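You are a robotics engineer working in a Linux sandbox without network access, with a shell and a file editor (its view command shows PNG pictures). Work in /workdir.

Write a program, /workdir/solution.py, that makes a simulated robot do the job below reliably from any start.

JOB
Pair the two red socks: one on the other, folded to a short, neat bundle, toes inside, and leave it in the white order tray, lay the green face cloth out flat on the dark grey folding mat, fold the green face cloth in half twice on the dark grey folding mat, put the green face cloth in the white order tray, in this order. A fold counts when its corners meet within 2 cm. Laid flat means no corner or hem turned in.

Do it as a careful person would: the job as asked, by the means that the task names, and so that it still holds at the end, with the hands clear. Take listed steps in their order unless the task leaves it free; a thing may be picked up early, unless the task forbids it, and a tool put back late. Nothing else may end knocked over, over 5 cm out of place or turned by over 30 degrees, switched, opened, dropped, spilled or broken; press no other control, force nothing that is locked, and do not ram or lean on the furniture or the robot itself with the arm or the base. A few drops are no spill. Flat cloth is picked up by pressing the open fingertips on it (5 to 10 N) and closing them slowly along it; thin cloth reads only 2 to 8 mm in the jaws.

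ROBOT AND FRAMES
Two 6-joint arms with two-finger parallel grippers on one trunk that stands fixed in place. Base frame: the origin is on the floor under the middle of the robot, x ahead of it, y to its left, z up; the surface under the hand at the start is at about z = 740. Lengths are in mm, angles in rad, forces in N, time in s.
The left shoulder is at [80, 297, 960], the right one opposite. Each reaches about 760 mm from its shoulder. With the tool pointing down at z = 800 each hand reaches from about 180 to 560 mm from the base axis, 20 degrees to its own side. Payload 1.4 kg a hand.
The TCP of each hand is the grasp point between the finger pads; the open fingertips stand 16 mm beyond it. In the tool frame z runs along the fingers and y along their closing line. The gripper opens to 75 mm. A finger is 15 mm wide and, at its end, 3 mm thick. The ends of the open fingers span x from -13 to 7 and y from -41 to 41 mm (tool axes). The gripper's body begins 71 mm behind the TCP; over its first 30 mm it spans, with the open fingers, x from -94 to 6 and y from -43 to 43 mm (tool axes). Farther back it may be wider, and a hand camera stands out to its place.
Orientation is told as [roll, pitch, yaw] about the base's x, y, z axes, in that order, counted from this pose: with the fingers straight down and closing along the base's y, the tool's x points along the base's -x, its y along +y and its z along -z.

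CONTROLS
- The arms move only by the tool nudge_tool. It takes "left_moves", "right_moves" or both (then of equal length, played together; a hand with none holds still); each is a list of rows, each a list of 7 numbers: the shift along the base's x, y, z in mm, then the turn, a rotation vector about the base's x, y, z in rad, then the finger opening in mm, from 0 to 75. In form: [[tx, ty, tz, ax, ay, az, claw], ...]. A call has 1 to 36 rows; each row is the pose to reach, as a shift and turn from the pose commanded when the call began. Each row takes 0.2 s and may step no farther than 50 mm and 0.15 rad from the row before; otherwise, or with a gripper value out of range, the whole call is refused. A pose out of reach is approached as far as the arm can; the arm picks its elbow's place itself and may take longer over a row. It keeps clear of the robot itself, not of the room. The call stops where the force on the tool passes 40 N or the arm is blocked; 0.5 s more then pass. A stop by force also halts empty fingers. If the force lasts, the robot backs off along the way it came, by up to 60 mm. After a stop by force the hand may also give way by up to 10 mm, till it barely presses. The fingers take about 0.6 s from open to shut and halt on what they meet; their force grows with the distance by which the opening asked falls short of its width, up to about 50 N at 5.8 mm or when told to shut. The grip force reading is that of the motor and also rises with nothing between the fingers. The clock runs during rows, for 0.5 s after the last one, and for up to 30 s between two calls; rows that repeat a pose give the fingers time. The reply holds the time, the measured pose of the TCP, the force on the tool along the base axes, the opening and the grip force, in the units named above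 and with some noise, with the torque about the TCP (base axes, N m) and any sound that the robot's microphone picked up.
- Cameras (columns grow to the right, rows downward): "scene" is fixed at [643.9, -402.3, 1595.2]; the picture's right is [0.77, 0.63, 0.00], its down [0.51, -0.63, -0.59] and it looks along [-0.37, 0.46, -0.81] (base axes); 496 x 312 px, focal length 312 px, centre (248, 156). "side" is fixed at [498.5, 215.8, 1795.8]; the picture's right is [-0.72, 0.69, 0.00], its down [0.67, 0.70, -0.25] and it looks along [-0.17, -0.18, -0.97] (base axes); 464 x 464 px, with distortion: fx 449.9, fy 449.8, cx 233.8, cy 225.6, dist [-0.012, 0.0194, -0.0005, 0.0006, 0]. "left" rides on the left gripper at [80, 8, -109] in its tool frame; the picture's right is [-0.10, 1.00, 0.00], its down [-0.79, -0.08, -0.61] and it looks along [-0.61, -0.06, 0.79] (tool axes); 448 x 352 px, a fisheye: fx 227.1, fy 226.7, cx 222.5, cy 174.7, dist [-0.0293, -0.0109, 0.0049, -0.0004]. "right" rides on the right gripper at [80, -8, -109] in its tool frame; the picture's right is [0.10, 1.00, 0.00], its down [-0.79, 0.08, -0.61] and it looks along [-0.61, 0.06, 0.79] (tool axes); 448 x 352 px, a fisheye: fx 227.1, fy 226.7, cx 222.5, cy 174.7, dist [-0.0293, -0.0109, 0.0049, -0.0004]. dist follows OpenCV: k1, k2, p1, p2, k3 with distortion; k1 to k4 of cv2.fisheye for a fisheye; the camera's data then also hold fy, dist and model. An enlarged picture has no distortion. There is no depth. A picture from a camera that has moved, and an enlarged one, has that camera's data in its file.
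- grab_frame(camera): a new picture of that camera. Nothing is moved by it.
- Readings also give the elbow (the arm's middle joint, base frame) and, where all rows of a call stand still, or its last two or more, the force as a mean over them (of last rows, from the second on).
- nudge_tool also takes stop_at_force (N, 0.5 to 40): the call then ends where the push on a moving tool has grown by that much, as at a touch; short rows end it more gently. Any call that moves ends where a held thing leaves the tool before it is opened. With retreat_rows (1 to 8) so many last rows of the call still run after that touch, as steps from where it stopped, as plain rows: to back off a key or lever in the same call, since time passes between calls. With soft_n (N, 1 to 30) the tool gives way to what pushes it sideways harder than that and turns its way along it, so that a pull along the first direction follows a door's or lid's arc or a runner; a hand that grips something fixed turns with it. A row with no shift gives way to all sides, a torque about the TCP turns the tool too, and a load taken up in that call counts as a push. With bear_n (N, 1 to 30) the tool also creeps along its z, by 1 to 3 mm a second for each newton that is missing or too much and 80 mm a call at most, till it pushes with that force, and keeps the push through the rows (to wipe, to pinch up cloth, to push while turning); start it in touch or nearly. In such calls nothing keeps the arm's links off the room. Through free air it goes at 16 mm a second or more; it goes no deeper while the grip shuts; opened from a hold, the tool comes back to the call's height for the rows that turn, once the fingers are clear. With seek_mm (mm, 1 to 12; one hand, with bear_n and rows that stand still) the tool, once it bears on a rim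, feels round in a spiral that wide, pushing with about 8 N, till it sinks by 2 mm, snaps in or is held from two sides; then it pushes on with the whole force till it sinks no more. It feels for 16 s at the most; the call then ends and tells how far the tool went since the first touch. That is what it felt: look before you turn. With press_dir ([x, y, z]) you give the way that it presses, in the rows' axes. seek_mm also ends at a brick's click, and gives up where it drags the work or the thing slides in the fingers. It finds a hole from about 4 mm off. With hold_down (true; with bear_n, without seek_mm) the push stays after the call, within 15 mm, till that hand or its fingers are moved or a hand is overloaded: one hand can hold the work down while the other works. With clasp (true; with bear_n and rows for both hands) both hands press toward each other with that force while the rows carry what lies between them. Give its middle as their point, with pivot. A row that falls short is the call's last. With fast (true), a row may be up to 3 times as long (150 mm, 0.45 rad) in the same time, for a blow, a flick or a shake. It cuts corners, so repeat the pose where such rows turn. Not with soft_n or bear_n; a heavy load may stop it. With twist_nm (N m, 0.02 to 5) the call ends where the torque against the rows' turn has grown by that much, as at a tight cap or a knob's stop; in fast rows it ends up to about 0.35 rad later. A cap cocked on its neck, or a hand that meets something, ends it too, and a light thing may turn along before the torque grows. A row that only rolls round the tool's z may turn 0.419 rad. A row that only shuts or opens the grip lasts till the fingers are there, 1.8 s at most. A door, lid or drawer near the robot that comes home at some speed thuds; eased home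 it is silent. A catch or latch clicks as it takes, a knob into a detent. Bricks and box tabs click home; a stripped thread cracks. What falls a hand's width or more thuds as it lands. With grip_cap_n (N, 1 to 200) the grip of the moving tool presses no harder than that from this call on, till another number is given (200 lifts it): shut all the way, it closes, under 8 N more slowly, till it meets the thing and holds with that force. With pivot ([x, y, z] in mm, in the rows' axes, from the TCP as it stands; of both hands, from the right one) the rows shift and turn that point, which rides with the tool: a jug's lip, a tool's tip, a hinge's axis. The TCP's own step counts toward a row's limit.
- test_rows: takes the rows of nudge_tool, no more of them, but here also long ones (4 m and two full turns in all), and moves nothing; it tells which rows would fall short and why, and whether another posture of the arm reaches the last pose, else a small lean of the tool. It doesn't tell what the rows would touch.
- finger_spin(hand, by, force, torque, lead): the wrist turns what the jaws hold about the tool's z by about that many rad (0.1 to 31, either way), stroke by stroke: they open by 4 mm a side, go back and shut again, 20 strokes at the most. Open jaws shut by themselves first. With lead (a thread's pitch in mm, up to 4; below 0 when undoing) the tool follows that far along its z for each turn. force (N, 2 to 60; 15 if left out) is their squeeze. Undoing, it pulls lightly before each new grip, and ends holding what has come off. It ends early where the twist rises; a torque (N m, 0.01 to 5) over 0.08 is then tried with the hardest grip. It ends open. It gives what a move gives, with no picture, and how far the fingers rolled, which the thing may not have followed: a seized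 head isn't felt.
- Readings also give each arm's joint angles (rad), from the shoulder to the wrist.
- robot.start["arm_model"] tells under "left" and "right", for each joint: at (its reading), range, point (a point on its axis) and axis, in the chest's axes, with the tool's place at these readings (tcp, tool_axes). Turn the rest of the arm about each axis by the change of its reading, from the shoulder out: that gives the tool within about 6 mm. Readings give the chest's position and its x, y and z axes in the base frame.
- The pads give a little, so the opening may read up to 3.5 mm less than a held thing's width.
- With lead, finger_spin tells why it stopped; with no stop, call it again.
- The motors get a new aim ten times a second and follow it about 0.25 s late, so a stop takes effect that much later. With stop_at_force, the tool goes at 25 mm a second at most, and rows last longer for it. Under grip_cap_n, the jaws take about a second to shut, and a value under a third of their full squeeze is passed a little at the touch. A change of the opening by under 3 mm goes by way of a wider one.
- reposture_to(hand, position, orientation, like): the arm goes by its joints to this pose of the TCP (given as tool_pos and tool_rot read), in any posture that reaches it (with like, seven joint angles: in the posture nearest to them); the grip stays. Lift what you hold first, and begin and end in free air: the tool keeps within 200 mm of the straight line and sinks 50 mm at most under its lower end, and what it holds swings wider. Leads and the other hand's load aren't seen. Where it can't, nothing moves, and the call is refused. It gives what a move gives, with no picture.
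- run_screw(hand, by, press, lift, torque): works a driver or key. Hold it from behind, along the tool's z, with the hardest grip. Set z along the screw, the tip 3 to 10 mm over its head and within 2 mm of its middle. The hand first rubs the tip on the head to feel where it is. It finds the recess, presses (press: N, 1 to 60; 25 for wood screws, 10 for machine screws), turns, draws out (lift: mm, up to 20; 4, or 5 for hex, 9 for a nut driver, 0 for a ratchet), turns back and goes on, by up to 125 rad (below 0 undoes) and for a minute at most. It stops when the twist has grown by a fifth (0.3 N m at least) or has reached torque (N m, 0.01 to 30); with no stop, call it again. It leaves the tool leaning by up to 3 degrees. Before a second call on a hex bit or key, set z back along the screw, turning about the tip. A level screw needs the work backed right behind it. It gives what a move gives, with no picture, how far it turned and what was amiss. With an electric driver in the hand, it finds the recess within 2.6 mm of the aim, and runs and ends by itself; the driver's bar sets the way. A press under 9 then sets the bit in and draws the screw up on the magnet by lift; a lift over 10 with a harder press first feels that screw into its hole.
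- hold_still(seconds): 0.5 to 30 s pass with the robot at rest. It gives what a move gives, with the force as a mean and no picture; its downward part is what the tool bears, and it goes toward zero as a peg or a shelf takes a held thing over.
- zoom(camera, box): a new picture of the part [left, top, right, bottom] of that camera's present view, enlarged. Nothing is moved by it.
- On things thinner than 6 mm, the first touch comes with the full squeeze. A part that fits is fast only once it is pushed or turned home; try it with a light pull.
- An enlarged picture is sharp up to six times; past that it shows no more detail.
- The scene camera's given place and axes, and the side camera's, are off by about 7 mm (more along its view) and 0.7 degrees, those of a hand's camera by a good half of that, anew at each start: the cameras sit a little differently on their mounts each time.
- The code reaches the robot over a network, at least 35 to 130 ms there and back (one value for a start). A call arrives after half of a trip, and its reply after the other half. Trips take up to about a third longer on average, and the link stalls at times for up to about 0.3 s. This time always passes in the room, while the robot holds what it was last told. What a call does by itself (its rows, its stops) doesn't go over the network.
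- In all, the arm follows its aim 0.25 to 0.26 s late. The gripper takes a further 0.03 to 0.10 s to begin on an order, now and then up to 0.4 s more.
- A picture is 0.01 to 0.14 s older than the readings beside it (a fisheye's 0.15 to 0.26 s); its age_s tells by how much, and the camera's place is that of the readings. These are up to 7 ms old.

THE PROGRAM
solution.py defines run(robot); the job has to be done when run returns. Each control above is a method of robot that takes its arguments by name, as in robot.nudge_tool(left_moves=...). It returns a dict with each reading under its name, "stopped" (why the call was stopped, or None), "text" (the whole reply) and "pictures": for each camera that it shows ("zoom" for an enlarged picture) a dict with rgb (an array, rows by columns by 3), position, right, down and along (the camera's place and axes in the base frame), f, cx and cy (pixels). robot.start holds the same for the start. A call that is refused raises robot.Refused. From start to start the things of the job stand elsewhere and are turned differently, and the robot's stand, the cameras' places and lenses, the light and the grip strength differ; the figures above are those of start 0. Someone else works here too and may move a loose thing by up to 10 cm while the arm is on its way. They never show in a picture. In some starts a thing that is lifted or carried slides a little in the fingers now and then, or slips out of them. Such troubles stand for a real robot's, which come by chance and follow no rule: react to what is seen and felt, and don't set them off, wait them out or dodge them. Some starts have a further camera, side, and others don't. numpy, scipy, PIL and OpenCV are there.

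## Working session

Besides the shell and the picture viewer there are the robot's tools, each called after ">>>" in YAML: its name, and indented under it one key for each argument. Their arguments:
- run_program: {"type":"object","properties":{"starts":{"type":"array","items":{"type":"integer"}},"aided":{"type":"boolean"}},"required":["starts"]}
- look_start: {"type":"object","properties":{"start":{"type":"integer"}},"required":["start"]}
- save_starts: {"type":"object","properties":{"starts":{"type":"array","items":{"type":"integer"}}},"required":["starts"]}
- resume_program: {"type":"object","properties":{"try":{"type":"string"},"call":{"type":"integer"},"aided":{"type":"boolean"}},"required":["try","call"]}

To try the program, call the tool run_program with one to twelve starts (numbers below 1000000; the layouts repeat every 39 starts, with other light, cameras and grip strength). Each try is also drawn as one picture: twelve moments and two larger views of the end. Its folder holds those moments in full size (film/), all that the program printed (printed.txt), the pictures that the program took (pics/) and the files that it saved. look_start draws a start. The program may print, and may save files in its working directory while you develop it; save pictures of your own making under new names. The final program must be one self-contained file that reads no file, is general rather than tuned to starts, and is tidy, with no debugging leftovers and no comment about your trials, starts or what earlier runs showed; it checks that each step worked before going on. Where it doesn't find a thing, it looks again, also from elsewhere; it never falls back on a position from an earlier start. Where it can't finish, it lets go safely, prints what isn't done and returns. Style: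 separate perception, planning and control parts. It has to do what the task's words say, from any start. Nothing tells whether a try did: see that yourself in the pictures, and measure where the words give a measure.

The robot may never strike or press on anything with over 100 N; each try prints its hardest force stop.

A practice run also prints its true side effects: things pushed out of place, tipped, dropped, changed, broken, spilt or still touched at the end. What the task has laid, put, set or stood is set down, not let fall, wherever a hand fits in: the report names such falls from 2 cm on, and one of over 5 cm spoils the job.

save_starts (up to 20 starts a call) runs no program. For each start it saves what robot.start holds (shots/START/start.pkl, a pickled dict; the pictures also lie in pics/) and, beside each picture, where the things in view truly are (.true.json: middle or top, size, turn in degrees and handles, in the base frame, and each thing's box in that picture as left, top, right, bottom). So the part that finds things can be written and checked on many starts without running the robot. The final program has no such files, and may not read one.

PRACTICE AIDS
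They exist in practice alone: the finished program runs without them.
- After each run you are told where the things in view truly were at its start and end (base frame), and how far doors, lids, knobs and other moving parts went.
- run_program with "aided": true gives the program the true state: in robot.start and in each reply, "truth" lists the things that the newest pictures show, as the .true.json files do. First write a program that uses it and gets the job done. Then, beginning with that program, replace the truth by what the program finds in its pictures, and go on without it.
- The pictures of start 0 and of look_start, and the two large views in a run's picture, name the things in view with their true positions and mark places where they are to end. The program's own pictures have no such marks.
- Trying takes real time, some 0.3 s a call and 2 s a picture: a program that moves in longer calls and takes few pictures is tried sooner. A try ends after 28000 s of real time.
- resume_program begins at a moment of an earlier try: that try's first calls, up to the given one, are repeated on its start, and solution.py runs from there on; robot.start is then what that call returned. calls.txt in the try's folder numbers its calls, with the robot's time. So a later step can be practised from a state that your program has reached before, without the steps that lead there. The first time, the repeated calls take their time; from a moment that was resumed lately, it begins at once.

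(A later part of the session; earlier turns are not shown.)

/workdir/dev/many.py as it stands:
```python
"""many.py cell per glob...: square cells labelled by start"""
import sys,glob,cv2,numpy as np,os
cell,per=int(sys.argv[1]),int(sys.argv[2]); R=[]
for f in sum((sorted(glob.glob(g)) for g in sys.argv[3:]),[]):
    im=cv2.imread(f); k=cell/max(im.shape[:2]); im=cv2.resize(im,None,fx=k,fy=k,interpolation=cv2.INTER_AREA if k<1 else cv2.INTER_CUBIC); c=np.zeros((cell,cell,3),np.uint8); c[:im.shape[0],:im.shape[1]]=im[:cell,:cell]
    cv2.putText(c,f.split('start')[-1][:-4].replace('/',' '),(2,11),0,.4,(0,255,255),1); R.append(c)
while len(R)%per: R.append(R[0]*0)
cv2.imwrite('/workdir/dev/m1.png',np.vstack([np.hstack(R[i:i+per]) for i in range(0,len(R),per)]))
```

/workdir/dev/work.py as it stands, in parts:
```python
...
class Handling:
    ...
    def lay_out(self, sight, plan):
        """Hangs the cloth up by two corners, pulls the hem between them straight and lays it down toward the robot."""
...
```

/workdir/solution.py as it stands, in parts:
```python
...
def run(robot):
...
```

>>> run_program:
  starts: [1329,1330,1331,1332,1335,1347,1349,1358,1364,1340,1328,1333]

```text
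start 1329: the program ran to its end; ended at 327 s after 214 calls; force stops 0; side effects: none; picture: runs/056_start1329/film.png
truly, at the start (base frame, mm): white order tray top [431.0, 366.0, 744.0], turned -89.0 degrees; red sock middle [287.0, 80.0, 746.0]; red sock middle [437.0, 60.0, 746.0]; green face cloth middle [378.0, -203.0, 760.0]; dark grey folding mat top [350.0, 80.0, 742.0], turned 90.0 degrees; white order tray middle [431.0, 366.0, 760.0], turned 91.0 degrees; brown folding box lid flap middle [330.0, -407.0, 741.0], turned to 0.0 degrees (shut 90.0, open 0.0)
truly, at the end (base frame, mm): white order tray top [431.0, 366.0, 744.0], turned -89.0 degrees; red sock middle [512.0, 376.0, 760.0]; red sock middle [507.0, 376.0, 761.0]; green face cloth middle [321.0, 92.0, 749.0]; dark grey folding mat top [350.0, 80.0, 742.0], turned 90.0 degrees; brown folding box left lid wing middle [228.0, -497.0, 741.0], turned to 0.0 degrees (shut 90.0, open 0.0); brown folding box lid middle [330.0, -500.0, 741.0], turned to 0.0 degrees (shut 90.0, open 0.0); brown folding box lid flap middle [330.0, -407.0, 741.0], turned to 0.0 degrees (shut 90.0, open 0.0); brown folding box left back ear middle [217.0, -599.0, 741.0], turned to 0.0 degrees (shut 90.0, open 0.0); brown folding box back wall middle [330.0, -598.0, 741.0], turned to -0.0 degrees (shut 90.0, open 0.0); brown folding box right lid wing middle [432.0, -497.0, 741.0], turned to 0.0 degrees (shut 90.0, open 0.0); brown folding box right back ear middle [443.0, -599.0, 741.0], turned to 0.0 degrees (shut 90.0, open 0.0); white order tray middle [431.0, 366.0, 760.0], turned 91.0 degrees; brown folding box left side middle [217.0, -702.0, 741.0], turned to -0.0 degrees (shut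 90.0, open 0.0); brown folding box middle [330.0, -702.0, 741.0], turned 0.0 degrees; brown folding box right side middle [443.0, -702.0, 741.0], turned to -0.0 degrees (shut 90.0, open 0.0)
truly, parts that move: brown folding box lid flap turns from 90 (shut) to 0 (open) degrees: 0 at the start, 0 to 0 on the way, 0 at the end; brown folding box left lid wing turns from 90 (shut) to 0 (open) degrees: 0 at the start, 0 to 0 on the way, 0 at the end; brown folding box lid turns from 90 (shut) to 0 (open) degrees: 0 at the start, 0 to 0 on the way, 0 at the end; brown folding box left back ear turns from 90 (shut) to 0 (open) degrees: 0 at the start, 0 to 0 on the way, 0 at the end; brown folding box back wall turns from 90 (shut) to 0 (open) degrees: -0 at the start, -0 to -0 on the way, -0 at the end; brown folding box right lid wing turns from 90 (shut) to 0 (open) degrees: 0 at the start, 0 to 0 on the way, 0 at the end; brown folding box right back ear turns from 90 (shut) to 0 (open) degrees: 0 at the start, 0 to 0 on the way, 0 at the end; brown folding box left side turns from 90 (shut) to 0 (open) degrees: -0 at the start, -0 to -0 on the way, -0 at the end
327s stack toe cuff stow drag lay_out lay_out !not in the f1 FAIL(time)

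start 1330: the program ran to its end; ended at 343 s after 218 calls; force stops 0; side effects: none; picture: runs/056_start1330/film.png
truly, at the start (base frame, mm): white order tray top [654.0, 323.0, 745.0], turned 85.0 degrees; red sock middle [337.0, 80.0, 746.0]; red sock middle [487.0, 60.0, 746.0]; green face cloth middle [345.0, -206.0, 758.0]; dark grey folding mat top [400.0, 80.0, 742.0], turned 90.0 degrees; brown folding box lid flap middle [380.0, -407.0, 741.0], turned to 0.0 degrees (shut 90.0, open 0.0); white order tray middle [654.0, 323.0, 761.0], turned -95.0 degrees; brown folding box left lid wing middle [278.0, -497.0, 741.0], turned to 0.0 degrees (shut 90.0, open 0.0)
truly, at the end (base frame, mm): white order tray top [654.0, 323.0, 745.0], turned 85.0 degrees; red sock middle [696.0, 319.0, 760.0]; red sock middle [692.0, 323.0, 760.0]; green face cloth middle [351.0, -23.0, 755.0]; dark grey folding mat top [400.0, 80.0, 742.0], turned 90.0 degrees; brown folding box left lid wing middle [278.0, -497.0, 741.0], turned to 0.0 degrees (shut 90.0, open 0.0); brown folding box left back ear middle [267.0, -599.0, 741.0], turned to 0.0 degrees (shut 90.0, open 0.0); brown folding box lid middle [380.0, -500.0, 741.0], turned to 0.0 degrees (shut 90.0, open 0.0); brown folding box lid flap middle [380.0, -407.0, 741.0], turned to 0.0 degrees (shut 90.0, open 0.0); brown folding box back wall middle [380.0, -598.0, 741.0], turned to -0.0 degrees (shut 90.0, open 0.0); brown folding box left side middle [267.0, -702.0, 741.0], turned to -0.0 degrees (shut 90.0, open 0.0); brown folding box right lid wing middle [482.0, -497.0, 741.0], turned to 0.0 degrees (shut 90.0, open 0.0); brown folding box middle [380.0, -702.0, 741.0], turned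 0.0 degrees; brown folding box right back ear middle [493.0, -599.0, 741.0], turned to 0.0 degrees (shut 90.0, open 0.0); brown folding box right side middle [493.0, -702.0, 741.0], turned to -0.0 degrees (shut 90.0, open 0.0); brown folding box left front ear middle [267.0, -804.0, 741.0], turned to -0.0 degrees (shut 90.0, open 0.0)
truly, parts that move: brown folding box lid flap turns from 90 (shut) to 0 (open) degrees: 0 at the start, 0 to 0 on the way, 0 at the end; brown folding box left lid wing turns from 90 (shut) to 0 (open) degrees: 0 at the start, 0 to 0 on the way, 0 at the end; brown folding box left back ear turns from 90 (shut) to 0 (open) degrees: 0 at the start, 0 to 0 on the way, 0 at the end; brown folding box lid turns from 90 (shut) to 0 (open) degrees: 0 at the start, 0 to 0 on the way, 0 at the end; brown folding box back wall turns from 90 (shut) to 0 (open) degrees: -0 at the start, -0 to -0 on the way, -0 at the end; brown folding box left side turns from 90 (shut) to 0 (open) degrees: -0 at the start, -0 to -0 on the way, -0 at the end; brown folding box right lid wing turns from 90 (shut) to 0 (open) degrees: 0 at the start, 0 to 0 on the way, 0 at the end; brown folding box right back ear turns from 90 (shut) to 0 (open) degrees: 0 at the start, 0 to 0 on the way, 0 at the end
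343s stack toe cuff stow drag lay_out f1 f2 FAIL(time)

start 1331: the program ran to its end; ended at 372 s after 243 calls; force stops 0; side effects: none; picture: runs/056_start1331/film.png
truly, at the start (base frame, mm): white order tray top [564.0, 317.0, 744.0], turned -87.0 degrees; red sock middle [437.0, 30.0, 746.0]; red sock middle [587.0, 10.0, 746.0]; green face cloth middle [471.0, -257.0, 759.0]; dark grey folding mat top [500.0, 30.0, 742.0], turned 90.0 degrees; white order tray middle [564.0, 317.0, 760.0], turned 93.0 degrees
truly, at the end (base frame, mm): white order tray top [564.0, 317.0, 744.0], turned -87.0 degrees; red sock middle [668.0, 338.0, 758.0]; red sock middle [668.0, 336.0, 758.0]; green face cloth middle [496.0, 315.0, 758.0]; dark grey folding mat top [500.0, 30.0, 742.0], turned 90.0 degrees; brown folding box left lid wing middle [378.0, -547.0, 741.0], turned to 0.0 degrees (shut 90.0, open 0.0); brown folding box left back ear middle [367.0, -649.0, 741.0], turned to 0.0 degrees (shut 90.0, open 0.0); brown folding box lid flap middle [480.0, -457.0, 741.0], turned to 0.0 degrees (shut 90.0, open 0.0); brown folding box lid middle [480.0, -550.0, 741.0], turned to 0.0 degrees (shut 90.0, open 0.0); brown folding box back wall middle [480.0, -648.0, 741.0], turned to -0.0 degrees (shut 90.0, open 0.0); brown folding box left side middle [367.0, -752.0, 741.0], turned to -0.0 degrees (shut 90.0, open 0.0); brown folding box right lid wing middle [582.0, -547.0, 741.0], turned to 0.0 degrees (shut 90.0, open 0.0); brown folding box middle [480.0, -752.0, 741.0], turned 0.0 degrees; white order tray middle [564.0, 317.0, 760.0], turned 93.0 degrees; blue t-shirt middle [554.0, 720.0, 742.0]; brown folding box right back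 ear middle [593.0, -649.0, 741.0], turned to 0.0 degrees (shut 90.0, open 0.0)
truly, parts that move: brown folding box left lid wing turns from 90 (shut) to 0 (open) degrees: 0 at the start, 0 to 0 on the way, 0 at the end; brown folding box left back ear turns from 90 (shut) to 0 (open) degrees: 0 at the start, 0 to 0 on the way, 0 at the end; brown folding box lid flap turns from 90 (shut) to 0 (open) degrees: 0 at the start, 0 to 0 on the way, 0 at the end; brown folding box lid turns from 90 (shut) to 0 (open) degrees: 0 at the start, 0 to 0 on the way, 0 at the end; brown folding box back wall turns from 90 (shut) to 0 (open) degrees: -0 at the start, -0 to -0 on the way, -0 at the end; brown folding box left side turns from 90 (shut) to 0 (open) degrees: -0 at the start, -0 to -0 on the way, -0 at the end; brown folding box right lid wing turns from 90 (shut) to 0 (open) degrees: 0 at the start, 0 to 0 on the way, 0 at the end; brown folding box right back ear turns from 90 (shut) to 0 (open) degrees: 0 at the start, 0 to 0 on the way, 0 at the end
372s stack toe cuff stow drag lay_out f1 f2 draw_in FAIL(time)

start 1332: the program ran to its end; ended at 366 s after 243 calls; force stops 0; side effects: none; picture: runs/056_start1332/film.png
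truly, at the start (base frame, mm): white order tray top [450.0, 365.0, 744.0], turned 90.0 degrees; red sock middle [387.0, 80.0, 746.0]; red sock middle [576.0, 54.0, 746.0]; green face cloth middle [474.0, -202.0, 758.0]; dark grey folding mat top [450.0, 80.0, 742.0], turned 90.0 degrees; white order tray middle [450.0, 365.0, 760.0], turned -90.0 degrees; brown folding box lid flap middle [430.0, -407.0, 741.0], turned to 0.0 degrees (shut 90.0, open 0.0)
truly, at the end (base frame, mm): white order tray top [450.0, 365.0, 744.0], turned 90.0 degrees; red sock middle [533.0, 367.0, 758.0]; red sock middle [530.0, 364.0, 757.0]; green face cloth middle [358.0, -2.0, 755.0]; dark grey folding mat top [450.0, 80.0, 742.0], turned 90.0 degrees; brown folding box left lid wing middle [328.0, -497.0, 741.0], turned to 0.0 degrees (shut 90.0, open 0.0); brown folding box left back ear middle [317.0, -599.0, 741.0], turned to 0.0 degrees (shut 90.0, open 0.0); brown folding box lid middle [430.0, -500.0, 741.0], turned to 0.0 degrees (shut 90.0, open 0.0); brown folding box lid flap middle [430.0, -407.0, 741.0], turned to 0.0 degrees (shut 90.0, open 0.0); brown folding box back wall middle [430.0, -598.0, 741.0], turned to -0.0 degrees (shut 90.0, open 0.0); brown folding box left side middle [317.0, -702.0, 741.0], turned to -0.0 degrees (shut 90.0, open 0.0); white order tray middle [450.0, 365.0, 760.0], turned -90.0 degrees; brown folding box middle [430.0, -702.0, 741.0], turned 0.0 degrees; brown folding box right lid wing middle [532.0, -497.0, 741.0], turned to 0.0 degrees (shut 90.0, open 0.0); brown folding box right back ear middle [543.0, -599.0, 741.0], turned to 0.0 degrees (shut 90.0, open 0.0); brown folding box left front ear middle [317.0, -804.0, 741.0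], turned to -0.0 degrees (shut 90.0, open 0.0)
truly, parts that move: brown folding box lid flap turns from 90 (shut) to 0 (open) degrees: 0 at the start, 0 to 0 on the way, 0 at the end; brown folding box left lid wing turns from 90 (shut) to 0 (open) degrees: 0 at the start, 0 to 0 on the way, 0 at the end; brown folding box left back ear turns from 90 (shut) to 0 (open) degrees: 0 at the start, 0 to 0 on the way, 0 at the end; brown folding box lid turns from 90 (shut) to 0 (open) degrees: 0 at the start, 0 to 0 on the way, 0 at the end; brown folding box back wall turns from 90 (shut) to 0 (open) degrees: -0 at the start, -0 to -0 on the way, -0 at the end; brown folding box left side turns from 90 (shut) to 0 (open) degrees: -0 at the start, -0 to -0 on the way, -0 at the end; brown folding box right lid wing turns from 90 (shut) to 0 (open) degrees: 0 at the start, 0 to 0 on the way, 0 at the end; brown folding box right back ear turns from 90 (shut) to 0 (open) degrees: 0 at the start, 0 to 0 on the way, 0 at the end
366s stack toe cuff stow drag lay_out lay_out f1 f2 FAIL(time)

start 1335: the program ran to its end; ended at 395 s after 258 calls; force stops 0; side effects: none; picture: runs/056_start1335/film.png
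truly, at the start (base frame, mm): white order tray top [500.0, 365.0, 744.0], turned 90.0 degrees; red sock middle [437.0, 80.0, 746.0]; red sock middle [587.0, 60.0, 746.0]; green face cloth middle [456.0, -206.0, 759.0]; dark grey folding mat top [500.0, 80.0, 742.0], turned 90.0 degrees; white order tray middle [500.0, 365.0, 760.0], turned -90.0 degrees
truly, at the end (base frame, mm): white order tray top [500.0, 365.0, 744.0], turned 90.0 degrees; red sock middle [584.0, 373.0, 757.0]; red sock middle [585.0, 373.0, 757.0]; green face cloth middle [430.0, 366.0, 757.0]; dark grey folding mat top [500.0, 80.0, 742.0], turned 90.0 degrees; brown folding box left lid wing middle [378.0, -497.0, 741.0], turned to 0.0 degrees (shut 90.0, open 0.0); brown folding box left back ear middle [367.0, -599.0, 741.0], turned to 0.0 degrees (shut 90.0, open 0.0); brown folding box lid middle [480.0, -500.0, 741.0], turned to 0.0 degrees (shut 90.0, open 0.0); brown folding box left side middle [367.0, -702.0, 741.0], turned to -0.0 degrees (shut 90.0, open 0.0); brown folding box lid flap middle [480.0, -407.0, 741.0], turned to 0.0 degrees (shut 90.0, open 0.0); brown folding box back wall middle [480.0, -598.0, 741.0], turned to -0.0 degrees (shut 90.0, open 0.0); white order tray middle [500.0, 365.0, 760.0], turned -90.0 degrees; brown folding box middle [480.0, -702.0, 741.0], turned 0.0 degrees; brown folding box right lid wing middle [582.0, -497.0, 741.0], turned to 0.0 degrees (shut 90.0, open 0.0); brown folding box left front ear middle [367.0, -804.0, 741.0], turned to -0.0 degrees (shut 90.0, open 0.0); brown folding box right back ear middle [593.0, -599.0, 741.0], turned to 0.0 degrees (shut 90.0, open 0.0)
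truly, parts that move: brown folding box left lid wing turns from 90 (shut) to 0 (open) degrees: 0 at the start, 0 to 0 on the way, 0 at the end; brown folding box left back ear turns from 90 (shut) to 0 (open) degrees: 0 at the start, 0 to 0 on the way, 0 at the end; brown folding box lid turns from 90 (shut) to 0 (open) degrees: 0 at the start, 0 to 0 on the way, 0 at the end; brown folding box left side turns from 90 (shut) to 0 (open) degrees: -0 at the start, -0 to -0 on the way, -0 at the end; brown folding box back wall turns from 90 (shut) to 0 (open) degrees: -0 at the start, -0 to -0 on the way, -0 at the end; brown folding box lid flap turns from 90 (shut) to 0 (open) degrees: 0 at the start, 0 to 0 on the way, 0 at the end; brown folding box left front ear turns from 90 (shut) to 0 (open) degrees: -0 at the start, -0 to -0 on the way, -0 at the end; brown folding box right lid wing turns from 90 (shut) to 0 (open) degrees: 0 at the start, 0 to 0 on the way, 0 at the end
395s stack toe cuff stow drag lay_out f1 f2 draw_in OK

start 1347: the program ran to its end; ended at 357 s after 215 calls; force stops 0; side effects: none; picture: runs/056_start1347/film.png
truly, at the start (base frame, mm): white order tray top [498.0, 227.0, 744.0], turned -89.0 degrees; red sock middle [287.0, -70.0, 746.0]; red sock middle [437.0, -90.0, 746.0]; green face cloth middle [309.0, -353.0, 760.0]; dark grey folding mat top [350.0, -70.0, 742.0], turned 90.0 degrees; white order tray middle [498.0, 227.0, 760.0], turned 91.0 degrees; brown folding box lid flap middle [330.0, -557.0, 741.0], turned to 0.0 degrees (shut 90.0, open 0.0)
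truly, at the end (base frame, mm): white order tray top [498.0, 227.0, 744.0], turned -89.0 degrees; red sock middle [592.0, 255.0, 756.0]; red sock middle [594.0, 254.0, 757.0]; green face cloth middle [399.0, -75.0, 745.0]; dark grey folding mat top [350.0, -70.0, 742.0], turned 90.0 degrees; brown folding box lid flap middle [330.0, -557.0, 741.0], turned to 0.0 degrees (shut 90.0, open 0.0); brown folding box left lid wing middle [228.0, -647.0, 741.0], turned to 0.0 degrees (shut 90.0, open 0.0); brown folding box lid middle [330.0, -650.0, 741.0], turned to 0.0 degrees (shut 90.0, open 0.0); blue t-shirt middle [404.0, 620.0, 742.0]; brown folding box right lid wing middle [432.0, -647.0, 741.0], turned to 0.0 degrees (shut 90.0, open 0.0); brown folding box left back ear middle [217.0, -749.0, 741.0], turned to 0.0 degrees (shut 90.0, open 0.0); brown folding box back wall middle [330.0, -748.0, 741.0], turned to -0.0 degrees (shut 90.0, open 0.0); brown folding box right back ear middle [443.0, -749.0, 741.0], turned to 0.0 degrees (shut 90.0, open 0.0); white order tray middle [498.0, 227.0, 760.0], turned 91.0 degrees; brown folding box left side middle [217.0, -852.0, 741.0], turned to -0.0 degrees (shut 90.0, open 0.0); brown folding box middle [330.0, -852.0, 741.0], turned 0.0 degrees
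truly, parts that move: brown folding box lid flap turns from 90 (shut) to 0 (open) degrees: 0 at the start, 0 to 0 on the way, 0 at the end; brown folding box left lid wing turns from 90 (shut) to 0 (open) degrees: 0 at the start, 0 to 0 on the way, 0 at the end; brown folding box lid turns from 90 (shut) to 0 (open) degrees: 0 at the start, 0 to 0 on the way, 0 at the end; brown folding box right lid wing turns from 90 (shut) to 0 (open) degrees: 0 at the start, 0 to 0 on the way, 0 at the end; brown folding box left back ear turns from 90 (shut) to 0 (open) degrees: 0 at the start, 0 to 0 on the way, 0 at the end; brown folding box back wall turns from 90 (shut) to 0 (open) degrees: -0 at the start, -0 to -0 on the way, -0 at the end; brown folding box right back ear turns from 90 (shut) to 0 (open) degrees: 0 at the start, 0 to 0 on the way, 0 at the end; brown folding box left side turns from 90 (shut) to 0 (open) degrees: -0 at the start, -0 to -0 on the way, -0 at the end
357s stack toe cuff stow drag lay_out lay_out lay_out FAIL(time)

start 1349: the program ran to its end; ended at 417 s after 279 calls; force stops 0; side effects: none; picture: runs/056_start1349/film.png
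truly, at the start (base frame, mm): white order tray top [450.0, 315.0, 744.0], turned 90.0 degrees; red sock middle [387.0, 30.0, 746.0]; red sock middle [573.0, 17.0, 746.0]; green face cloth middle [410.0, -244.0, 759.0]; dark grey folding mat top [450.0, 30.0, 742.0], turned 90.0 degrees; white order tray middle [450.0, 315.0, 760.0], turned -90.0 degrees; brown folding box lid flap middle [430.0, -457.0, 741.0], turned to 0.0 degrees (shut 90.0, open 0.0)
truly, at the end (base frame, mm): white order tray top [450.0, 315.0, 744.0], turned 90.0 degrees; red sock middle [531.0, 321.0, 759.0]; red sock middle [533.0, 321.0, 758.0]; green face cloth middle [352.0, 29.0, 749.0]; dark grey folding mat top [450.0, 30.0, 742.0], turned 90.0 degrees; brown folding box left lid wing middle [328.0, -547.0, 741.0], turned to 0.0 degrees (shut 90.0, open 0.0); brown folding box left back ear middle [317.0, -649.0, 741.0], turned to 0.0 degrees (shut 90.0, open 0.0); brown folding box lid flap middle [430.0, -457.0, 741.0], turned to 0.0 degrees (shut 90.0, open 0.0); brown folding box lid middle [430.0, -550.0, 741.0], turned to 0.0 degrees (shut 90.0, open 0.0); brown folding box back wall middle [430.0, -648.0, 741.0], turned to -0.0 degrees (shut 90.0, open 0.0); white order tray middle [450.0, 315.0, 760.0], turned -90.0 degrees; brown folding box left side middle [317.0, -752.0, 741.0], turned to -0.0 degrees (shut 90.0, open 0.0); brown folding box right lid wing middle [532.0, -547.0, 741.0], turned to 0.0 degrees (shut 90.0, open 0.0); brown folding box middle [430.0, -752.0, 741.0], turned 0.0 degrees; brown folding box right back ear middle [543.0, -649.0, 741.0], turned to 0.0 degrees (shut 90.0, open 0.0); blue t-shirt middle [504.0, 720.0, 742.0]
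truly, parts that move: brown folding box lid flap turns from 90 (shut) to 0 (open) degrees: 0 at the start, 0 to 0 on the way, 0 at the end; brown folding box left lid wing turns from 90 (shut) to 0 (open) degrees: 0 at the start, 0 to 0 on the way, 0 at the end; brown folding box left back ear turns from 90 (shut) to 0 (open) degrees: 0 at the start, 0 to 0 on the way, 0 at the end; brown folding box lid turns from 90 (shut) to 0 (open) degrees: 0 at the start, 0 to 0 on the way, 0 at the end; brown folding box back wall turns from 90 (shut) to 0 (open) degrees: -0 at the start, -0 to -0 on the way, -0 at the end; brown folding box left side turns from 90 (shut) to 0 (open) degrees: -0 at the start, -0 to -0 on the way, -0 at the end; brown folding box right lid wing turns from 90 (shut) to 0 (open) degrees: 0 at the start, 0 to 0 on the way, 0 at the end; brown folding box right back ear turns from 90 (shut) to 0 (open) degrees: 0 at the start, 0 to 0 on the way, 0 at the end
417s stack toe cuff stow drag lay_out lay_out lay_out !left hand out of reach,  lay_out f1 FAIL(time)

start 1358: the program ran to its end; ended at 396 s after 243 calls; force stops 0; side effects: none; picture: runs/056_start1358/film.png
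truly, at the start (base frame, mm): white order tray top [405.0, 348.0, 745.0], turned 92.0 degrees; red sock middle [287.0, 80.0, 746.0]; red sock middle [437.0, 60.0, 746.0]; green face cloth middle [308.0, -210.0, 758.0]; dark grey folding mat top [350.0, 80.0, 742.0], turned 90.0 degrees; white order tray middle [405.0, 348.0, 761.0], turned -88.0 degrees; brown folding box lid flap middle [330.0, -407.0, 741.0], turned to 0.0 degrees (shut 90.0, open 0.0)
truly, at the end (base frame, mm): white order tray top [405.0, 348.0, 745.0], turned 92.0 degrees; red sock middle [488.0, 358.0, 758.0]; red sock middle [492.0, 360.0, 759.0]; green face cloth middle [344.0, -13.0, 755.0]; dark grey folding mat top [350.0, 80.0, 742.0], turned 90.0 degrees; brown folding box left lid wing middle [228.0, -497.0, 741.0], turned to 0.0 degrees (shut 90.0, open 0.0); brown folding box lid middle [330.0, -500.0, 741.0], turned to 0.0 degrees (shut 90.0, open 0.0); brown folding box lid flap middle [330.0, -407.0, 741.0], turned to 0.0 degrees (shut 90.0, open 0.0); brown folding box left back ear middle [217.0, -599.0, 741.0], turned to 0.0 degrees (shut 90.0, open 0.0); brown folding box back wall middle [330.0, -598.0, 741.0], turned to -0.0 degrees (shut 90.0, open 0.0); brown folding box right lid wing middle [432.0, -497.0, 741.0], turned to 0.0 degrees (shut 90.0, open 0.0); white order tray middle [405.0, 348.0, 761.0], turned -88.0 degrees; brown folding box right back ear middle [443.0, -599.0, 741.0], turned to 0.0 degrees (shut 90.0, open 0.0); brown folding box left side middle [217.0, -702.0, 741.0], turned to -0.0 degrees (shut 90.0, open 0.0); brown folding box middle [330.0, -702.0, 741.0], turned 0.0 degrees; brown folding box right side middle [443.0, -702.0, 741.0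], turned to -0.0 degrees (shut 90.0, open 0.0)
truly, parts that move: brown folding box lid flap turns from 90 (shut) to 0 (open) degrees: 0 at the start, 0 to 0 on the way, 0 at the end; brown folding box left lid wing turns from 90 (shut) to 0 (open) degrees: 0 at the start, 0 to 0 on the way, 0 at the end; brown folding box lid turns from 90 (shut) to 0 (open) degrees: 0 at the start, 0 to 0 on the way, 0 at the end; brown folding box left back ear turns from 90 (shut) to 0 (open) degrees: 0 at the start, 0 to 0 on the way, 0 at the end; brown folding box back wall turns from 90 (shut) to 0 (open) degrees: -0 at the start, -0 to -0 on the way, -0 at the end; brown folding box right lid wing turns from 90 (shut) to 0 (open) degrees: 0 at the start, 0 to 0 on the way, 0 at the end; brown folding box left side turns from 90 (shut) to 0 (open) degrees: -0 at the start, -0 to -0 on the way, -0 at the end; brown folding box right back ear turns from 90 (shut) to 0 (open) degrees: 0 at the start, 0 to 0 on the way, 0 at the end
395s stack toe cuff stow drag lay_out lay_out f1 f2 FAIL(time)

start 1364: the program ran to its end; ended at 303 s after 192 calls; force stops 0; side effects: none; picture: runs/056_start1364/film.png
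truly, at the start (base frame, mm): white order tray top [350.0, 415.0, 744.0], turned 90.0 degrees; red sock middle [287.0, 130.0, 746.0]; red sock middle [437.0, 110.0, 746.0]; green face cloth middle [341.0, -156.0, 759.0]; dark grey folding mat top [350.0, 130.0, 742.0], turned 90.0 degrees; white order tray middle [350.0, 415.0, 760.0], turned -90.0 degrees; brown folding box lid flap middle [330.0, -357.0, 741.0], turned to 0.0 degrees (shut 90.0, open 0.0)
truly, at the end (base frame, mm): white order tray top [350.0, 415.0, 744.0], turned 90.0 degrees; red sock middle [435.0, 424.0, 756.0]; red sock middle [434.0, 427.0, 757.0]; green face cloth middle [312.0, 138.0, 749.0]; dark grey folding mat top [350.0, 130.0, 742.0], turned 90.0 degrees; brown folding box left lid wing middle [228.0, -447.0, 741.0], turned to 0.0 degrees (shut 90.0, open 0.0); brown folding box left back ear middle [217.0, -549.0, 741.0], turned to 0.0 degrees (shut 90.0, open 0.0); brown folding box lid middle [330.0, -450.0, 741.0], turned to 0.0 degrees (shut 90.0, open 0.0); brown folding box back wall middle [330.0, -548.0, 741.0], turned to -0.0 degrees (shut 90.0, open 0.0); white order tray middle [350.0, 415.0, 760.0], turned -90.0 degrees; brown folding box lid flap middle [330.0, -357.0, 741.0], turned to 0.0 degrees (shut 90.0, open 0.0); brown folding box left side middle [217.0, -652.0, 741.0], turned to -0.0 degrees (shut 90.0, open 0.0); brown folding box middle [330.0, -652.0, 741.0], turned 0.0 degrees; brown folding box right lid wing middle [432.0, -447.0, 741.0], turned to 0.0 degrees (shut 90.0, open 0.0); brown folding box right back ear middle [443.0, -549.0, 741.0], turned to 0.0 degrees (shut 90.0, open 0.0); brown folding box right side middle [443.0, -652.0,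 741.0], turned to -0.0 degrees (shut 90.0, open 0.0)
truly, parts that move: brown folding box lid flap turns from 90 (shut) to 0 (open) degrees: 0 at the start, 0 to 0 on the way, 0 at the end; brown folding box left lid wing turns from 90 (shut) to 0 (open) degrees: 0 at the start, 0 to 0 on the way, 0 at the end; brown folding box left back ear turns from 90 (shut) to 0 (open) degrees: 0 at the start, 0 to 0 on the way, 0 at the end; brown folding box lid turns from 90 (shut) to 0 (open) degrees: 0 at the start, 0 to 0 on the way, 0 at the end; brown folding box back wall turns from 90 (shut) to 0 (open) degrees: -0 at the start, -0 to -0 on the way, -0 at the end; brown folding box left side turns from 90 (shut) to 0 (open) degrees: -0 at the start, -0 to -0 on the way, -0 at the end; brown folding box right lid wing turns from 90 (shut) to 0 (open) degrees: 0 at the start, 0 to 0 on the way, 0 at the end; brown folding box right back ear turns from 90 (shut) to 0 (open) degrees: 0 at the start, 0 to 0 on the way, 0 at the end
303s stack toe cuff stow drag lay_out f1 FAIL(time)

start 1340: the program ran to its end; ended at 357 s after 223 calls; force stops 0; side effects: none; picture: runs/056_start1340/film.png
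truly, at the start (base frame, mm): white order tray top [400.0, 415.0, 744.0], turned 90.0 degrees; red sock middle [337.0, 130.0, 746.0]; red sock middle [487.0, 110.0, 746.0]; green face cloth middle [395.0, -160.0, 760.0]; dark grey folding mat top [400.0, 130.0, 742.0], turned 90.0 degrees; white order tray middle [400.0, 415.0, 760.0], turned -90.0 degrees; brown folding box lid flap middle [380.0, -357.0, 741.0], turned to 0.0 degrees (shut 90.0, open 0.0); brown folding box left lid wing middle [278.0, -447.0, 741.0], turned to 0.0 degrees (shut 90.0, open 0.0); brown folding box lid middle [380.0, -450.0, 741.0], turned to 0.0 degrees (shut 90.0, open 0.0)
truly, at the end (base frame, mm): white order tray top [400.0, 415.0, 744.0], turned 90.0 degrees; red sock middle [484.0, 419.0, 756.0]; red sock middle [481.0, 420.0, 757.0]; green face cloth middle [367.0, 124.0, 749.0]; dark grey folding mat top [400.0, 130.0, 742.0], turned 90.0 degrees; brown folding box left lid wing middle [278.0, -447.0, 741.0], turned to 0.0 degrees (shut 90.0, open 0.0); brown folding box left back ear middle [267.0, -549.0, 741.0], turned to 0.0 degrees (shut 90.0, open 0.0); brown folding box lid middle [380.0, -450.0, 741.0], turned to 0.0 degrees (shut 90.0, open 0.0); brown folding box back wall middle [380.0, -548.0, 741.0], turned to -0.0 degrees (shut 90.0, open 0.0); white order tray middle [400.0, 415.0, 760.0], turned -90.0 degrees; brown folding box left side middle [267.0, -652.0, 741.0], turned to -0.0 degrees (shut 90.0, open 0.0); brown folding box lid flap middle [380.0, -357.0, 741.0], turned to 0.0 degrees (shut 90.0, open 0.0); brown folding box middle [380.0, -652.0, 741.0], turned 0.0 degrees; brown folding box right lid wing middle [482.0, -447.0, 741.0],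 turned to 0.0 degrees (shut 90.0, open 0.0); brown folding box right back ear middle [493.0, -549.0, 741.0], turned to 0.0 degrees (shut 90.0, open 0.0); brown folding box left front ear middle [267.0, -754.0, 741.0], turned to -0.0 degrees (shut 90.0, open 0.0)
truly, parts that move: brown folding box lid flap turns from 90 (shut) to 0 (open) degrees: 0 at the start, 0 to 0 on the way, 0 at the end; brown folding box left lid wing turns from 90 (shut) to 0 (open) degrees: 0 at the start, 0 to 0 on the way, 0 at the end; brown folding box lid turns from 90 (shut) to 0 (open) degrees: 0 at the start, 0 to 0 on the way, 0 at the end; brown folding box left back ear turns from 90 (shut) to 0 (open) degrees: 0 at the start, 0 to 0 on the way, 0 at the end; brown folding box back wall turns from 90 (shut) to 0 (open) degrees: -0 at the start, -0 to -0 on the way, -0 at the end; brown folding box left side turns from 90 (shut) to 0 (open) degrees: -0 at the start, -0 to -0 on the way, -0 at the end; brown folding box right lid wing turns from 90 (shut) to 0 (open) degrees: 0 at the start, 0 to 0 on the way, 0 at the end; brown folding box right back ear turns from 90 (shut) to 0 (open) degrees: 0 at the start, 0 to 0 on the way, 0 at the end
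357s stack toe cuff stow drag lay_out lay_out f1 FAIL(time)

start 1328: the program ran to its end; ended at 397 s after 242 calls; force stops 0; side effects: none; picture: runs/056_start1328/film.png
truly, at the start (base frame, mm): white order tray top [450.0, 265.0, 744.0], turned 90.0 degrees; red sock middle [387.0, -20.0, 746.0]; red sock middle [537.0, -40.0, 746.0]; green face cloth middle [414.0, -303.0, 760.0]; dark grey folding mat top [450.0, -20.0, 742.0], turned 90.0 degrees; white order tray middle [450.0, 265.0, 760.0], turned -90.0 degrees; brown folding box lid flap middle [430.0, -507.0, 741.0], turned to 0.0 degrees (shut 90.0, open 0.0)
truly, at the end (base frame, mm): white order tray top [448.0, 269.0, 744.0], turned 89.0 degrees; red sock middle [531.0, 278.0, 757.0]; red sock middle [529.0, 273.0, 763.0]; green face cloth middle [401.0, -9.0, 745.0]; dark grey folding mat top [450.0, -20.0, 742.0], turned 90.0 degrees; brown folding box left lid wing middle [328.0, -597.0, 741.0], turned to 0.0 degrees (shut 90.0, open 0.0); brown folding box lid flap middle [430.0, -507.0, 741.0], turned to 0.0 degrees (shut 90.0, open 0.0); brown folding box lid middle [430.0, -600.0, 741.0], turned to 0.0 degrees (shut 90.0, open 0.0); brown folding box left back ear middle [317.0, -699.0, 741.0], turned to 0.0 degrees (shut 90.0, open 0.0); brown folding box back wall middle [430.0, -698.0, 741.0], turned to -0.0 degrees (shut 90.0, open 0.0); blue t-shirt middle [504.0, 670.0, 742.0]; brown folding box right lid wing middle [532.0, -597.0, 741.0], turned to 0.0 degrees (shut 90.0, open 0.0); white order tray middle [448.0, 269.0, 760.0], turned -91.0 degrees; brown folding box left side middle [317.0, -802.0, 741.0], turned to -0.0 degrees (shut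 90.0, open 0.0); brown folding box right back ear middle [543.0, -699.0, 741.0], turned to 0.0 degrees (shut 90.0, open 0.0); brown folding box middle [430.0, -802.0, 741.0], turned 0.0 degrees
truly, parts that move: brown folding box lid flap turns from 90 (shut) to 0 (open) degrees: 0 at the start, 0 to 0 on the way, 0 at the end; brown folding box left lid wing turns from 90 (shut) to 0 (open) degrees: 0 at the start, 0 to 0 on the way, 0 at the end; brown folding box lid turns from 90 (shut) to 0 (open) degrees: 0 at the start, 0 to 0 on the way, 0 at the end; brown folding box left back ear turns from 90 (shut) to 0 (open) degrees: 0 at the start, 0 to 0 on the way, 0 at the end; brown folding box back wall turns from 90 (shut) to 0 (open) degrees: -0 at the start, -0 to -0 on the way, -0 at the end; brown folding box right lid wing turns from 90 (shut) to 0 (open) degrees: 0 at the start, 0 to 0 on the way, 0 at the end; brown folding box left side turns from 90 (shut) to 0 (open) degrees: -0 at the start, -0 to -0 on the way, -0 at the end; brown folding box right back ear turns from 90 (shut) to 0 (open) degrees: 0 at the start, 0 to 0 on the way, 0 at the end
397s stack toe cuff stow drag lay_out !not in the lay_out !not in the lay_out lay_out !not in the FAIL(time)

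start 1333: the program ran to its end; ended at 124 s after 81 calls; force stops 1, the hardest at 40 N; side effects: none; picture: runs/056_start1333/film.png
truly, at the start (base frame, mm): white order tray top [350.0, 365.0, 744.0], turned 90.0 degrees; red sock middle [287.0, 80.0, 746.0]; red sock middle [437.0, 60.0, 746.0]; green face cloth middle [331.0, -201.0, 759.0]; dark grey folding mat top [350.0, 80.0, 742.0], turned 90.0 degrees; white order tray middle [350.0, 365.0, 760.0], turned -90.0 degrees; brown folding box lid flap middle [330.0, -407.0, 741.0], turned to 0.0 degrees (shut 90.0, open 0.0)
truly, at the end (base frame, mm): white order tray top [350.0, 365.0, 744.0], turned 90.0 degrees; red sock middle [436.0, 57.0, 752.0]; red sock middle [433.0, 59.0, 745.0]; green face cloth middle [331.0, -201.0, 759.0]; dark grey folding mat top [350.0, 80.0, 742.0], turned 90.0 degrees; brown folding box left lid wing middle [228.0, -497.0, 741.0], turned to 0.0 degrees (shut 90.0, open 0.0); brown folding box lid middle [330.0, -500.0, 741.0], turned to 0.0 degrees (shut 90.0, open 0.0); brown folding box left back ear middle [217.0, -599.0, 741.0], turned to 0.0 degrees (shut 90.0, open 0.0); brown folding box lid flap middle [330.0, -407.0, 741.0], turned to 0.0 degrees (shut 90.0, open 0.0); brown folding box back wall middle [330.0, -598.0, 741.0], turned to -0.0 degrees (shut 90.0, open 0.0); white order tray middle [350.0, 365.0, 760.0], turned -90.0 degrees; brown folding box right lid wing middle [432.0, -497.0, 741.0], turned to 0.0 degrees (shut 90.0, open 0.0); brown folding box right back ear middle [443.0, -599.0, 741.0], turned to 0.0 degrees (shut 90.0, open 0.0); brown folding box left side middle [217.0, -702.0, 741.0], turned to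 -0.0 degrees (shut 90.0, open 0.0); brown folding box middle [330.0, -702.0, 741.0], turned 0.0 degrees; brown folding box right side middle [443.0, -702.0, 741.0], turned to -0.0 degrees (shut 90.0, open 0.0)
truly, parts that move: brown folding box lid flap turns from 90 (shut) to 0 (open) degrees: 0 at the start, 0 to 0 on the way, 0 at the end; brown folding box left lid wing turns from 90 (shut) to 0 (open) degrees: 0 at the start, 0 to 0 on the way, 0 at the end; brown folding box lid turns from 90 (shut) to 0 (open) degrees: 0 at the start, 0 to 0 on the way, 0 at the end; brown folding box left back ear turns from 90 (shut) to 0 (open) degrees: 0 at the start, 0 to 0 on the way, 0 at the end; brown folding box back wall turns from 90 (shut) to 0 (open) degrees: -0 at the start, -0 to -0 on the way, -0 at the end; brown folding box right lid wing turns from 90 (shut) to 0 (open) degrees: 0 at the start, 0 to 0 on the way, 0 at the end; brown folding box right back ear turns from 90 (shut) to 0 (open) degrees: 0 at the start, 0 to 0 on the way, 0 at the end; brown folding box right side turns from 90 (shut) to 0 (open) degrees: -0 at the start, -0 to -0 on the way, -0 at the end
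124s stack toe !stopped in row 4 (left h toe !the fingers have met som FAIL(time)
```

```bash
cd /workdir; for d in runs/056*; do echo -n "$(basename $d) $(grep -o '^#[0-9]* \[[0-9]*|[0-9]*\]' $d/log.txt | tail -1) ; "; done; echo; cut -c1-190 runs/056_start1333/log.txt | sed -n '/LOOK 2/,$p' | head -50; ls -la --time-style=full-iso runs/056*/log.txt | awk '{print $7}' | cut -c1-8 | tr '\n' ' '
```

```text
056_start1328 #239 [397|2935] ; 056_start1329 #211 [327|2921] ; 056_start1330 #215 [343|2954] ; 056_start1331 #240 [372|2964] ; 056_start1332 #240 [366|2928] ; 056_start1333 #78 [124|3703] ; 056_start1335 #255 [395|2685] ; 056_start1340 #220 [357|2967] ; 056_start1347 #212 [357|2992] ; 056_start1349 #276 [417|2948] ; 056_start1358 #240 [395|2899] ; 056_start1364 #189 [303|2977] ; 
== LOOK 2 call 42 [a19.8 290x119 s310] at [438.   62.3] tray [346. 366.]
#44 [66|660] nudge  L16 [454.4  64.  880.3] Fz=2.4 g=39.1/0
#47 [70|673] nudge  L15 [257.5 495.2 939.7] Fz=-1.5 g=39.1/0
== ABOVE a20.2 292x118 at [436.6  60.3] off [-1.4 -2. ]
== DO toe 0.0 l[365.2 -28. ]y-55l8>[452.3  63.9]y-30 edges l[340.8 -45.5]>[467.8  89.7]
#48 [74|681] nudge  L17 [349.4 -44.  822.7] Fz=2.3 g=41.3/0
drift [ 4. -1.] 0.019
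#50 [76|689] nudge  L3 [351.4 -45.2 777.2] Fz=1.0 g=41.3/0
#51 [77|699] nudge  L2 [350.9 -41.4 747.3] Fz=1.9 g=41.3/0
close_in l [-0.6 -4.2 31.3] > [-1.1 -0.4  1.4]
#52 [78|816] nudge  L4 [352.1 -42.3 743.6] Fz=8.0 g=41.3/0
#53 [80|1082] nudge {'grip_cap_n': 200} L7 [364.1 -32.5 743.8] Fz=8.8 g=5.7/5
#54 [81|1212] nudge {'grip_cap_n': 45} L2 [364.7 -32.6 745.5] Fz=4.0 g=3.5/45
#55 [82|1450] nudge  L3 [364.2 -31.2 755.5] Fz=-6.1 g=3.5/44
#56 [85|1896] nudge  L10 [382.6 -15.2 760. ] Fz=-12.7 g=2.8/40
#57 [86|2012] nudge  L6 [379.7 -17.5 756.6] Fz=-2.9 g=2.3/39 STOP stopped in row 4 (left hand): the force on the tool passed its limit at 40 N (the readings
SETBACK stopped in row 4 (left hand): the force on the tool passed its limit at 40 N (the readings are from after the stop); the commanded pose is now the measured one
#58 [87|2084] nudge  R1 [ 261.7 -501.6  940.7] Fz=-1.2 g=40.1/0
#59 [88|2202] nudge  R4 [ 262.  -501.5  940.7] Fz=0.0 g=40.1/0
#60 [90|2294] nudge  L4 [377.  -19.8 753.6] Fz=-2.4 g=2.3/38
#61 [96|2589] nudge  L3 [373.8 -21.9 760.5] Fz=0.4 g=44.9/0
#62 [101|2848] nudge  L18 [263.9 501.7 945.8] Fz=-1.9 g=40.2/0
== LOOK 3 call 67 [a19.2 278x120 s292] at [436.6  63.5] tray [346. 366.]
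#69 [107|3133] nudge  L15 [455.8  68.7 882.1] Fz=1.9 g=40.2/0
#72 [111|3259] nudge  L15 [261.2 504.5 947.4] Fz=-2.1 g=40.2/0
== ABOVE a19.7 281x119 at [435.  61.] off [-1.6 -2.4]
== DO toe 0.0 l[368.4 -22.6]y-55l8>[439.1  48.7]y-35 edges l[344.6 -40.8]>[456.4  73.2]
#73 [115|3416] nudge  L17 [356.4 -34.1 831.6] Fz=2.2 g=40.9/0
drift [ 4. -1.] 0.013
#75 [117|3471] nudge  L3 [360.  -36.2 780.9] Fz=1.1 g=40.9/0
#76 [118|3506] nudge  L2 [364.2 -43.8 772.1] Fz=9.9 g=40.9/0
close_in l [ 4.8 -0.6 35. ] > [ 9.  -8.2 26.1]
SETBACK the fingers have met something
#77 [119|3553] nudge  L1 [363.3 -42.5 755.1] Fz=3.1 g=40.1/0 R1 [ 261.9 -501.6  940.8] Fz=-0.8 g=40.1/0
#78 [124|3703] nudge  L18 [264.1 503.1 945.9] Fz=-2.2 g=40.1/0 R18 [ 262.2 -501.6  940.8] Fz=1.0 g=40.1/0
STORY 124s stack toe !stopped in row 4 (left h toe !the fingers have met som FAIL(time)
02:19:42 02:18:04 02:18:42 02:18:50 02:19:47 02:30:14 02:15:39 02:17:48 02:19:19 02:20:07 02:16:40 02:17:59 
```

```bash
cd /workdir; for n in 1335 1328 1364; do echo "== $n"; grep -o '^#[0-9]* \[[0-9]*|[0-9]*\]\|^== DO [a-z_0-9]*\|^== LOOK [0-9]*' runs/056_start$n/log.txt | awk '/^#/{split($2,a,/[\[|\]]/); if(m!=""){printf "%s(+%d/%d)@%d ",m,a[2]-c,a[3]-r,a[3]; m=""} c=a[2]; r=a[3]} /DO|LOOK/{m=m $3}'; echo; done; sed -n '/LOOK 7 /,$p' runs/056_start1328/log.txt | grep "DO\|grip_cap_n.: 45\|SETB\|LOOK\|ABOVE" | cut -c1-150; for n in 1329 1347 1349; do grep "LOOK\|ABOVE\|DO f\|place\|SETB" runs/056_start$n/log.txt | sed -n '/LOOK 8/,$p' | cut -c1-110; done; python - <<'EOF'
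import glob,subprocess
L=[]
for d in sorted(glob.glob('/workdir/runs/056*')):
    L+=glob.glob(d+'/s*_stow.png')
for d in sorted(glob.glob('/workdir/runs/056*')):
    L+=glob.glob(d+'/s*_f2.png')+glob.glob(d+'/s*_draw_in.png')+glob.glob(d+'/i*.png')
L+=sorted(glob.glob('/workdir/runs/056_start1328/s*lay_out.png'))+sorted(glob.glob('/workdir/runs/056_start1349/s*lay_out.png'))+sorted(glob.glob('/workdir/runs/056_start1333/s*.png'))
subprocess.run(['python','dev/many.py','190','8']+L)
EOF
```

```text
== 1335
1stack(+8/43)@126 2(+7/34)@450 toe(+4/8)@469 3(+9/32)@820 cuff(+3/8)@845 4(+7/24)@1082 stow(+5/9)@1104 5(+7/22)@1901 6drag(+36/158)@2070 7(+8/28)@2153 lay_out(+6/14)@2176 8(+7/27)@2301 f1(+5/10)@2317 9(+7/23)@2398 f2(+3/4)@2407 10(+6/17)@2492 draw_in(+3/3)@2501 11(+6/17)@2667 
== 1328
1stack(+8/35)@113 2(+8/32)@516 toe(+4/9)@543 3(+9/35)@1365 cuff(+4/10)@1394 4(+7/25)@1809 stow(+4/6)@1824 5(+8/29)@2198 6drag(+36/204)@2408 7(+8/21)@2480 lay_out(+4/6)@2496 8(+8/18)@2586 lay_out(+4/7)@2603 9(+9/20)@2690 lay_out(+4/7)@2707 10(+7/16)@2882 lay_out(+5/5)@2892 
== 1364
1stack(+12/43)@118 2(+7/34)@408 toe(+4/9)@430 3(+9/32)@1197 cuff(+4/5)@1220 4(+7/34)@1672 stow(+4/9)@1695 5(+6/26)@2316 6drag(+36/335)@2657 7lay_out(+9/22)@2734 8(+6/18)@2872 f1(+6/9)@2888 
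== LOOK 7 call 141 275 278 264 266 t35 d0 m-52 y-25 at [409.1 -57.4] tray [450. 262.]
== ABOVE 276 280 266 270 t35 d0 at [409.8 -57.3] off [0.7 0.1]
== DO lay_out -1.3 l[ 258.3 -107.1]y-55l4>[296.1 102.2]y-90 r[ 470.4 -206.6]y-20l-4>[ 294.7 -143.8]y-75 edges l[ 247.6 -128.6]>[272.1 102.4] r[ 460.8 
#155 [259|2530] nudge {'grip_cap_n': 45} L2 [ 227.  -106.8  740.1] Fz=5.6 g=0.3/58 R2 [ 467.  -198.8  741.2] Fz=2.2 g=2.3/60
SETBACK the fabric is not in the fingers
== LOOK 8 call 166 279 276 267 267 t33 d4 m-52 y-23 at [406.6 -61.3] tray [450. 262.]
== ABOVE 280 277 269 272 t33 d0 at [407.5 -61.4] off [ 0.8 -0.1]
== DO lay_out -1.1 l[ 255.4 -115.7]y-55l4>[296.1 102.2]y-90 r[ 472.4 -209.3]y-25l-4>[ 294.7 -143.8]y-75 edges l[ 245.6 -137.6]>[272.1 102.4] r[ 462.  
#180 [301|2642] nudge {'grip_cap_n': 45} L2 [ 240.1 -111.8  742.3] Fz=8.1 g=0.7/59 R2 [ 474.1 -197.8  741. ] Fz=3.8 g=2.3/59
SETBACK the fabric is not in the fingers
== LOOK 9 call 191 280 276 267 266 t31 d12 m-54 y-22 at [406.2 -64.6] tray [450. 262.]
== ABOVE 282 277 269 271 t32 d0 at [407.1 -64.4] off [0.8 0.1]
== DO lay_out -1.5 l[ 255.6 -121.5]y10l-12>[296.1 102.2]y-75 r[ 475.4 -211.1]y-5l12>[ 294.7 -143.8]y-75 edges l[ 245.8 -143.5]>[272.1 102.4] r[ 465.6 
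#205 [344|2751] nudge {'grip_cap_n': 45} L2 [ 239.7 -130.3  745.8] Fz=6.5 g=3.5/56 R2 [ 475.4 -205.   741.7] Fz=2.7 g=2.5/59
== LOOK 10 call 221 280 279 267 275 t5 d0 m1 y-1 at [393.2  -8.7] tray [450. 262.]
== ABOVE 283 281 269 279 t5 d1 at [395.   -8.1] off [1.8 0.6]
== DO lay_out -2.3 l[501.8 118. ]y-90l8>[296.1 102.2]y-80 r[ 510.5 -131.1]y90l16>[ 294.7 -143.8]y80 edges l[525.7 119.9]>[272.1 102.4] r[ 534.5 -130.4
#234 [388|2913] nudge {'grip_cap_n': 45} L2 [501.  127.9 738. ] Fz=6.9 g=0.6/0 R2 [ 516.4 -127.8  744.5] Fz=1.9 g=2.1/59
SETBACK the fabric is not in the fingers
== LOOK 8 call 165 284 282 277 276 t5 d4 m0 y2 at [381.2 100. ] tray [428. 370.]
== ABOVE 285 284 278 279 t4 d23 at [382.8  99.5] off [ 1.6 -0.4]
SETBACK the fabric is not in the fingers
== LOOK 9 call 188 281 277 281 282 t5 d21 m-2 y6 at [391.  100.3] tray [428. 370.]
== ABOVE 281 278 282 284 t3 d26 at [392.7 100.1] off [ 1.7 -0.2]
== DO f1 2.8 l[495.3 232.4]y-90l0>[262.4 209.7]y-75 r[523.6 -11.8]y85l36>[292.1 -40.5]y100 edges l[519.2 234.5
place [399.1  81.7] 1.9391525675738424 lead [  8.  -10.9  -1.4] tilts [1, 1]
== LOOK 8 call 165 278 207 272 231 t9 d2644 m7 y-4 at [383.4 -45. ] tray [496. 224.]
== LOOK 9 call 192 283 269 263 205 t16 d1044 m-5 y-12 at [405.  -60.3] tray [496. 224.]
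== LOOK 8 call 168 272 279 276 271 t7 d37 m-14 y7 at [393.4   7.9] tray [446. 314.]
== ABOVE 275 283 275 273 t10 d46 at [396.7   6.6] off [ 3.3 -1.3]
== LOOK 9 call 198 278 276 275 277 t4 d0 m-9 y6 at [396.   18.7] tray [446. 314.]
== ABOVE 282 276 278 281 t5 d0 at [397.7  17.2] off [ 1.7 -1.5]
SETBACK left hand out of reach, approached as far as the arm can
== LOOK 10 call 224 273 278 276 275 t6 d19 m-9 y5 at [394.7  18. ] tray [446. 314.]
== ABOVE 275 282 278 278 t6 d29 at [396.1  17.3] off [ 1.4 -0.6]
== LOOK 11 call 253 279 278 273 273 t5 d67 m21 y1 at [418.3  30.9] tray [446. 314.]
== ABOVE 281 281 276 277 t4 d56 at [419.3  30.4] off [ 0.9 -0.4]
== DO f1 1.4 l[527.3 157.7]y-90l20>[299.7 144.9]y-85 r[541.4 -89.7]y75l32>[307.7 -98.7]y105 edges l[551.2 158.
place [423.9  22.8] 1.5942747602878469 lead [0. 0. 0.] tilts [1, 1]
```

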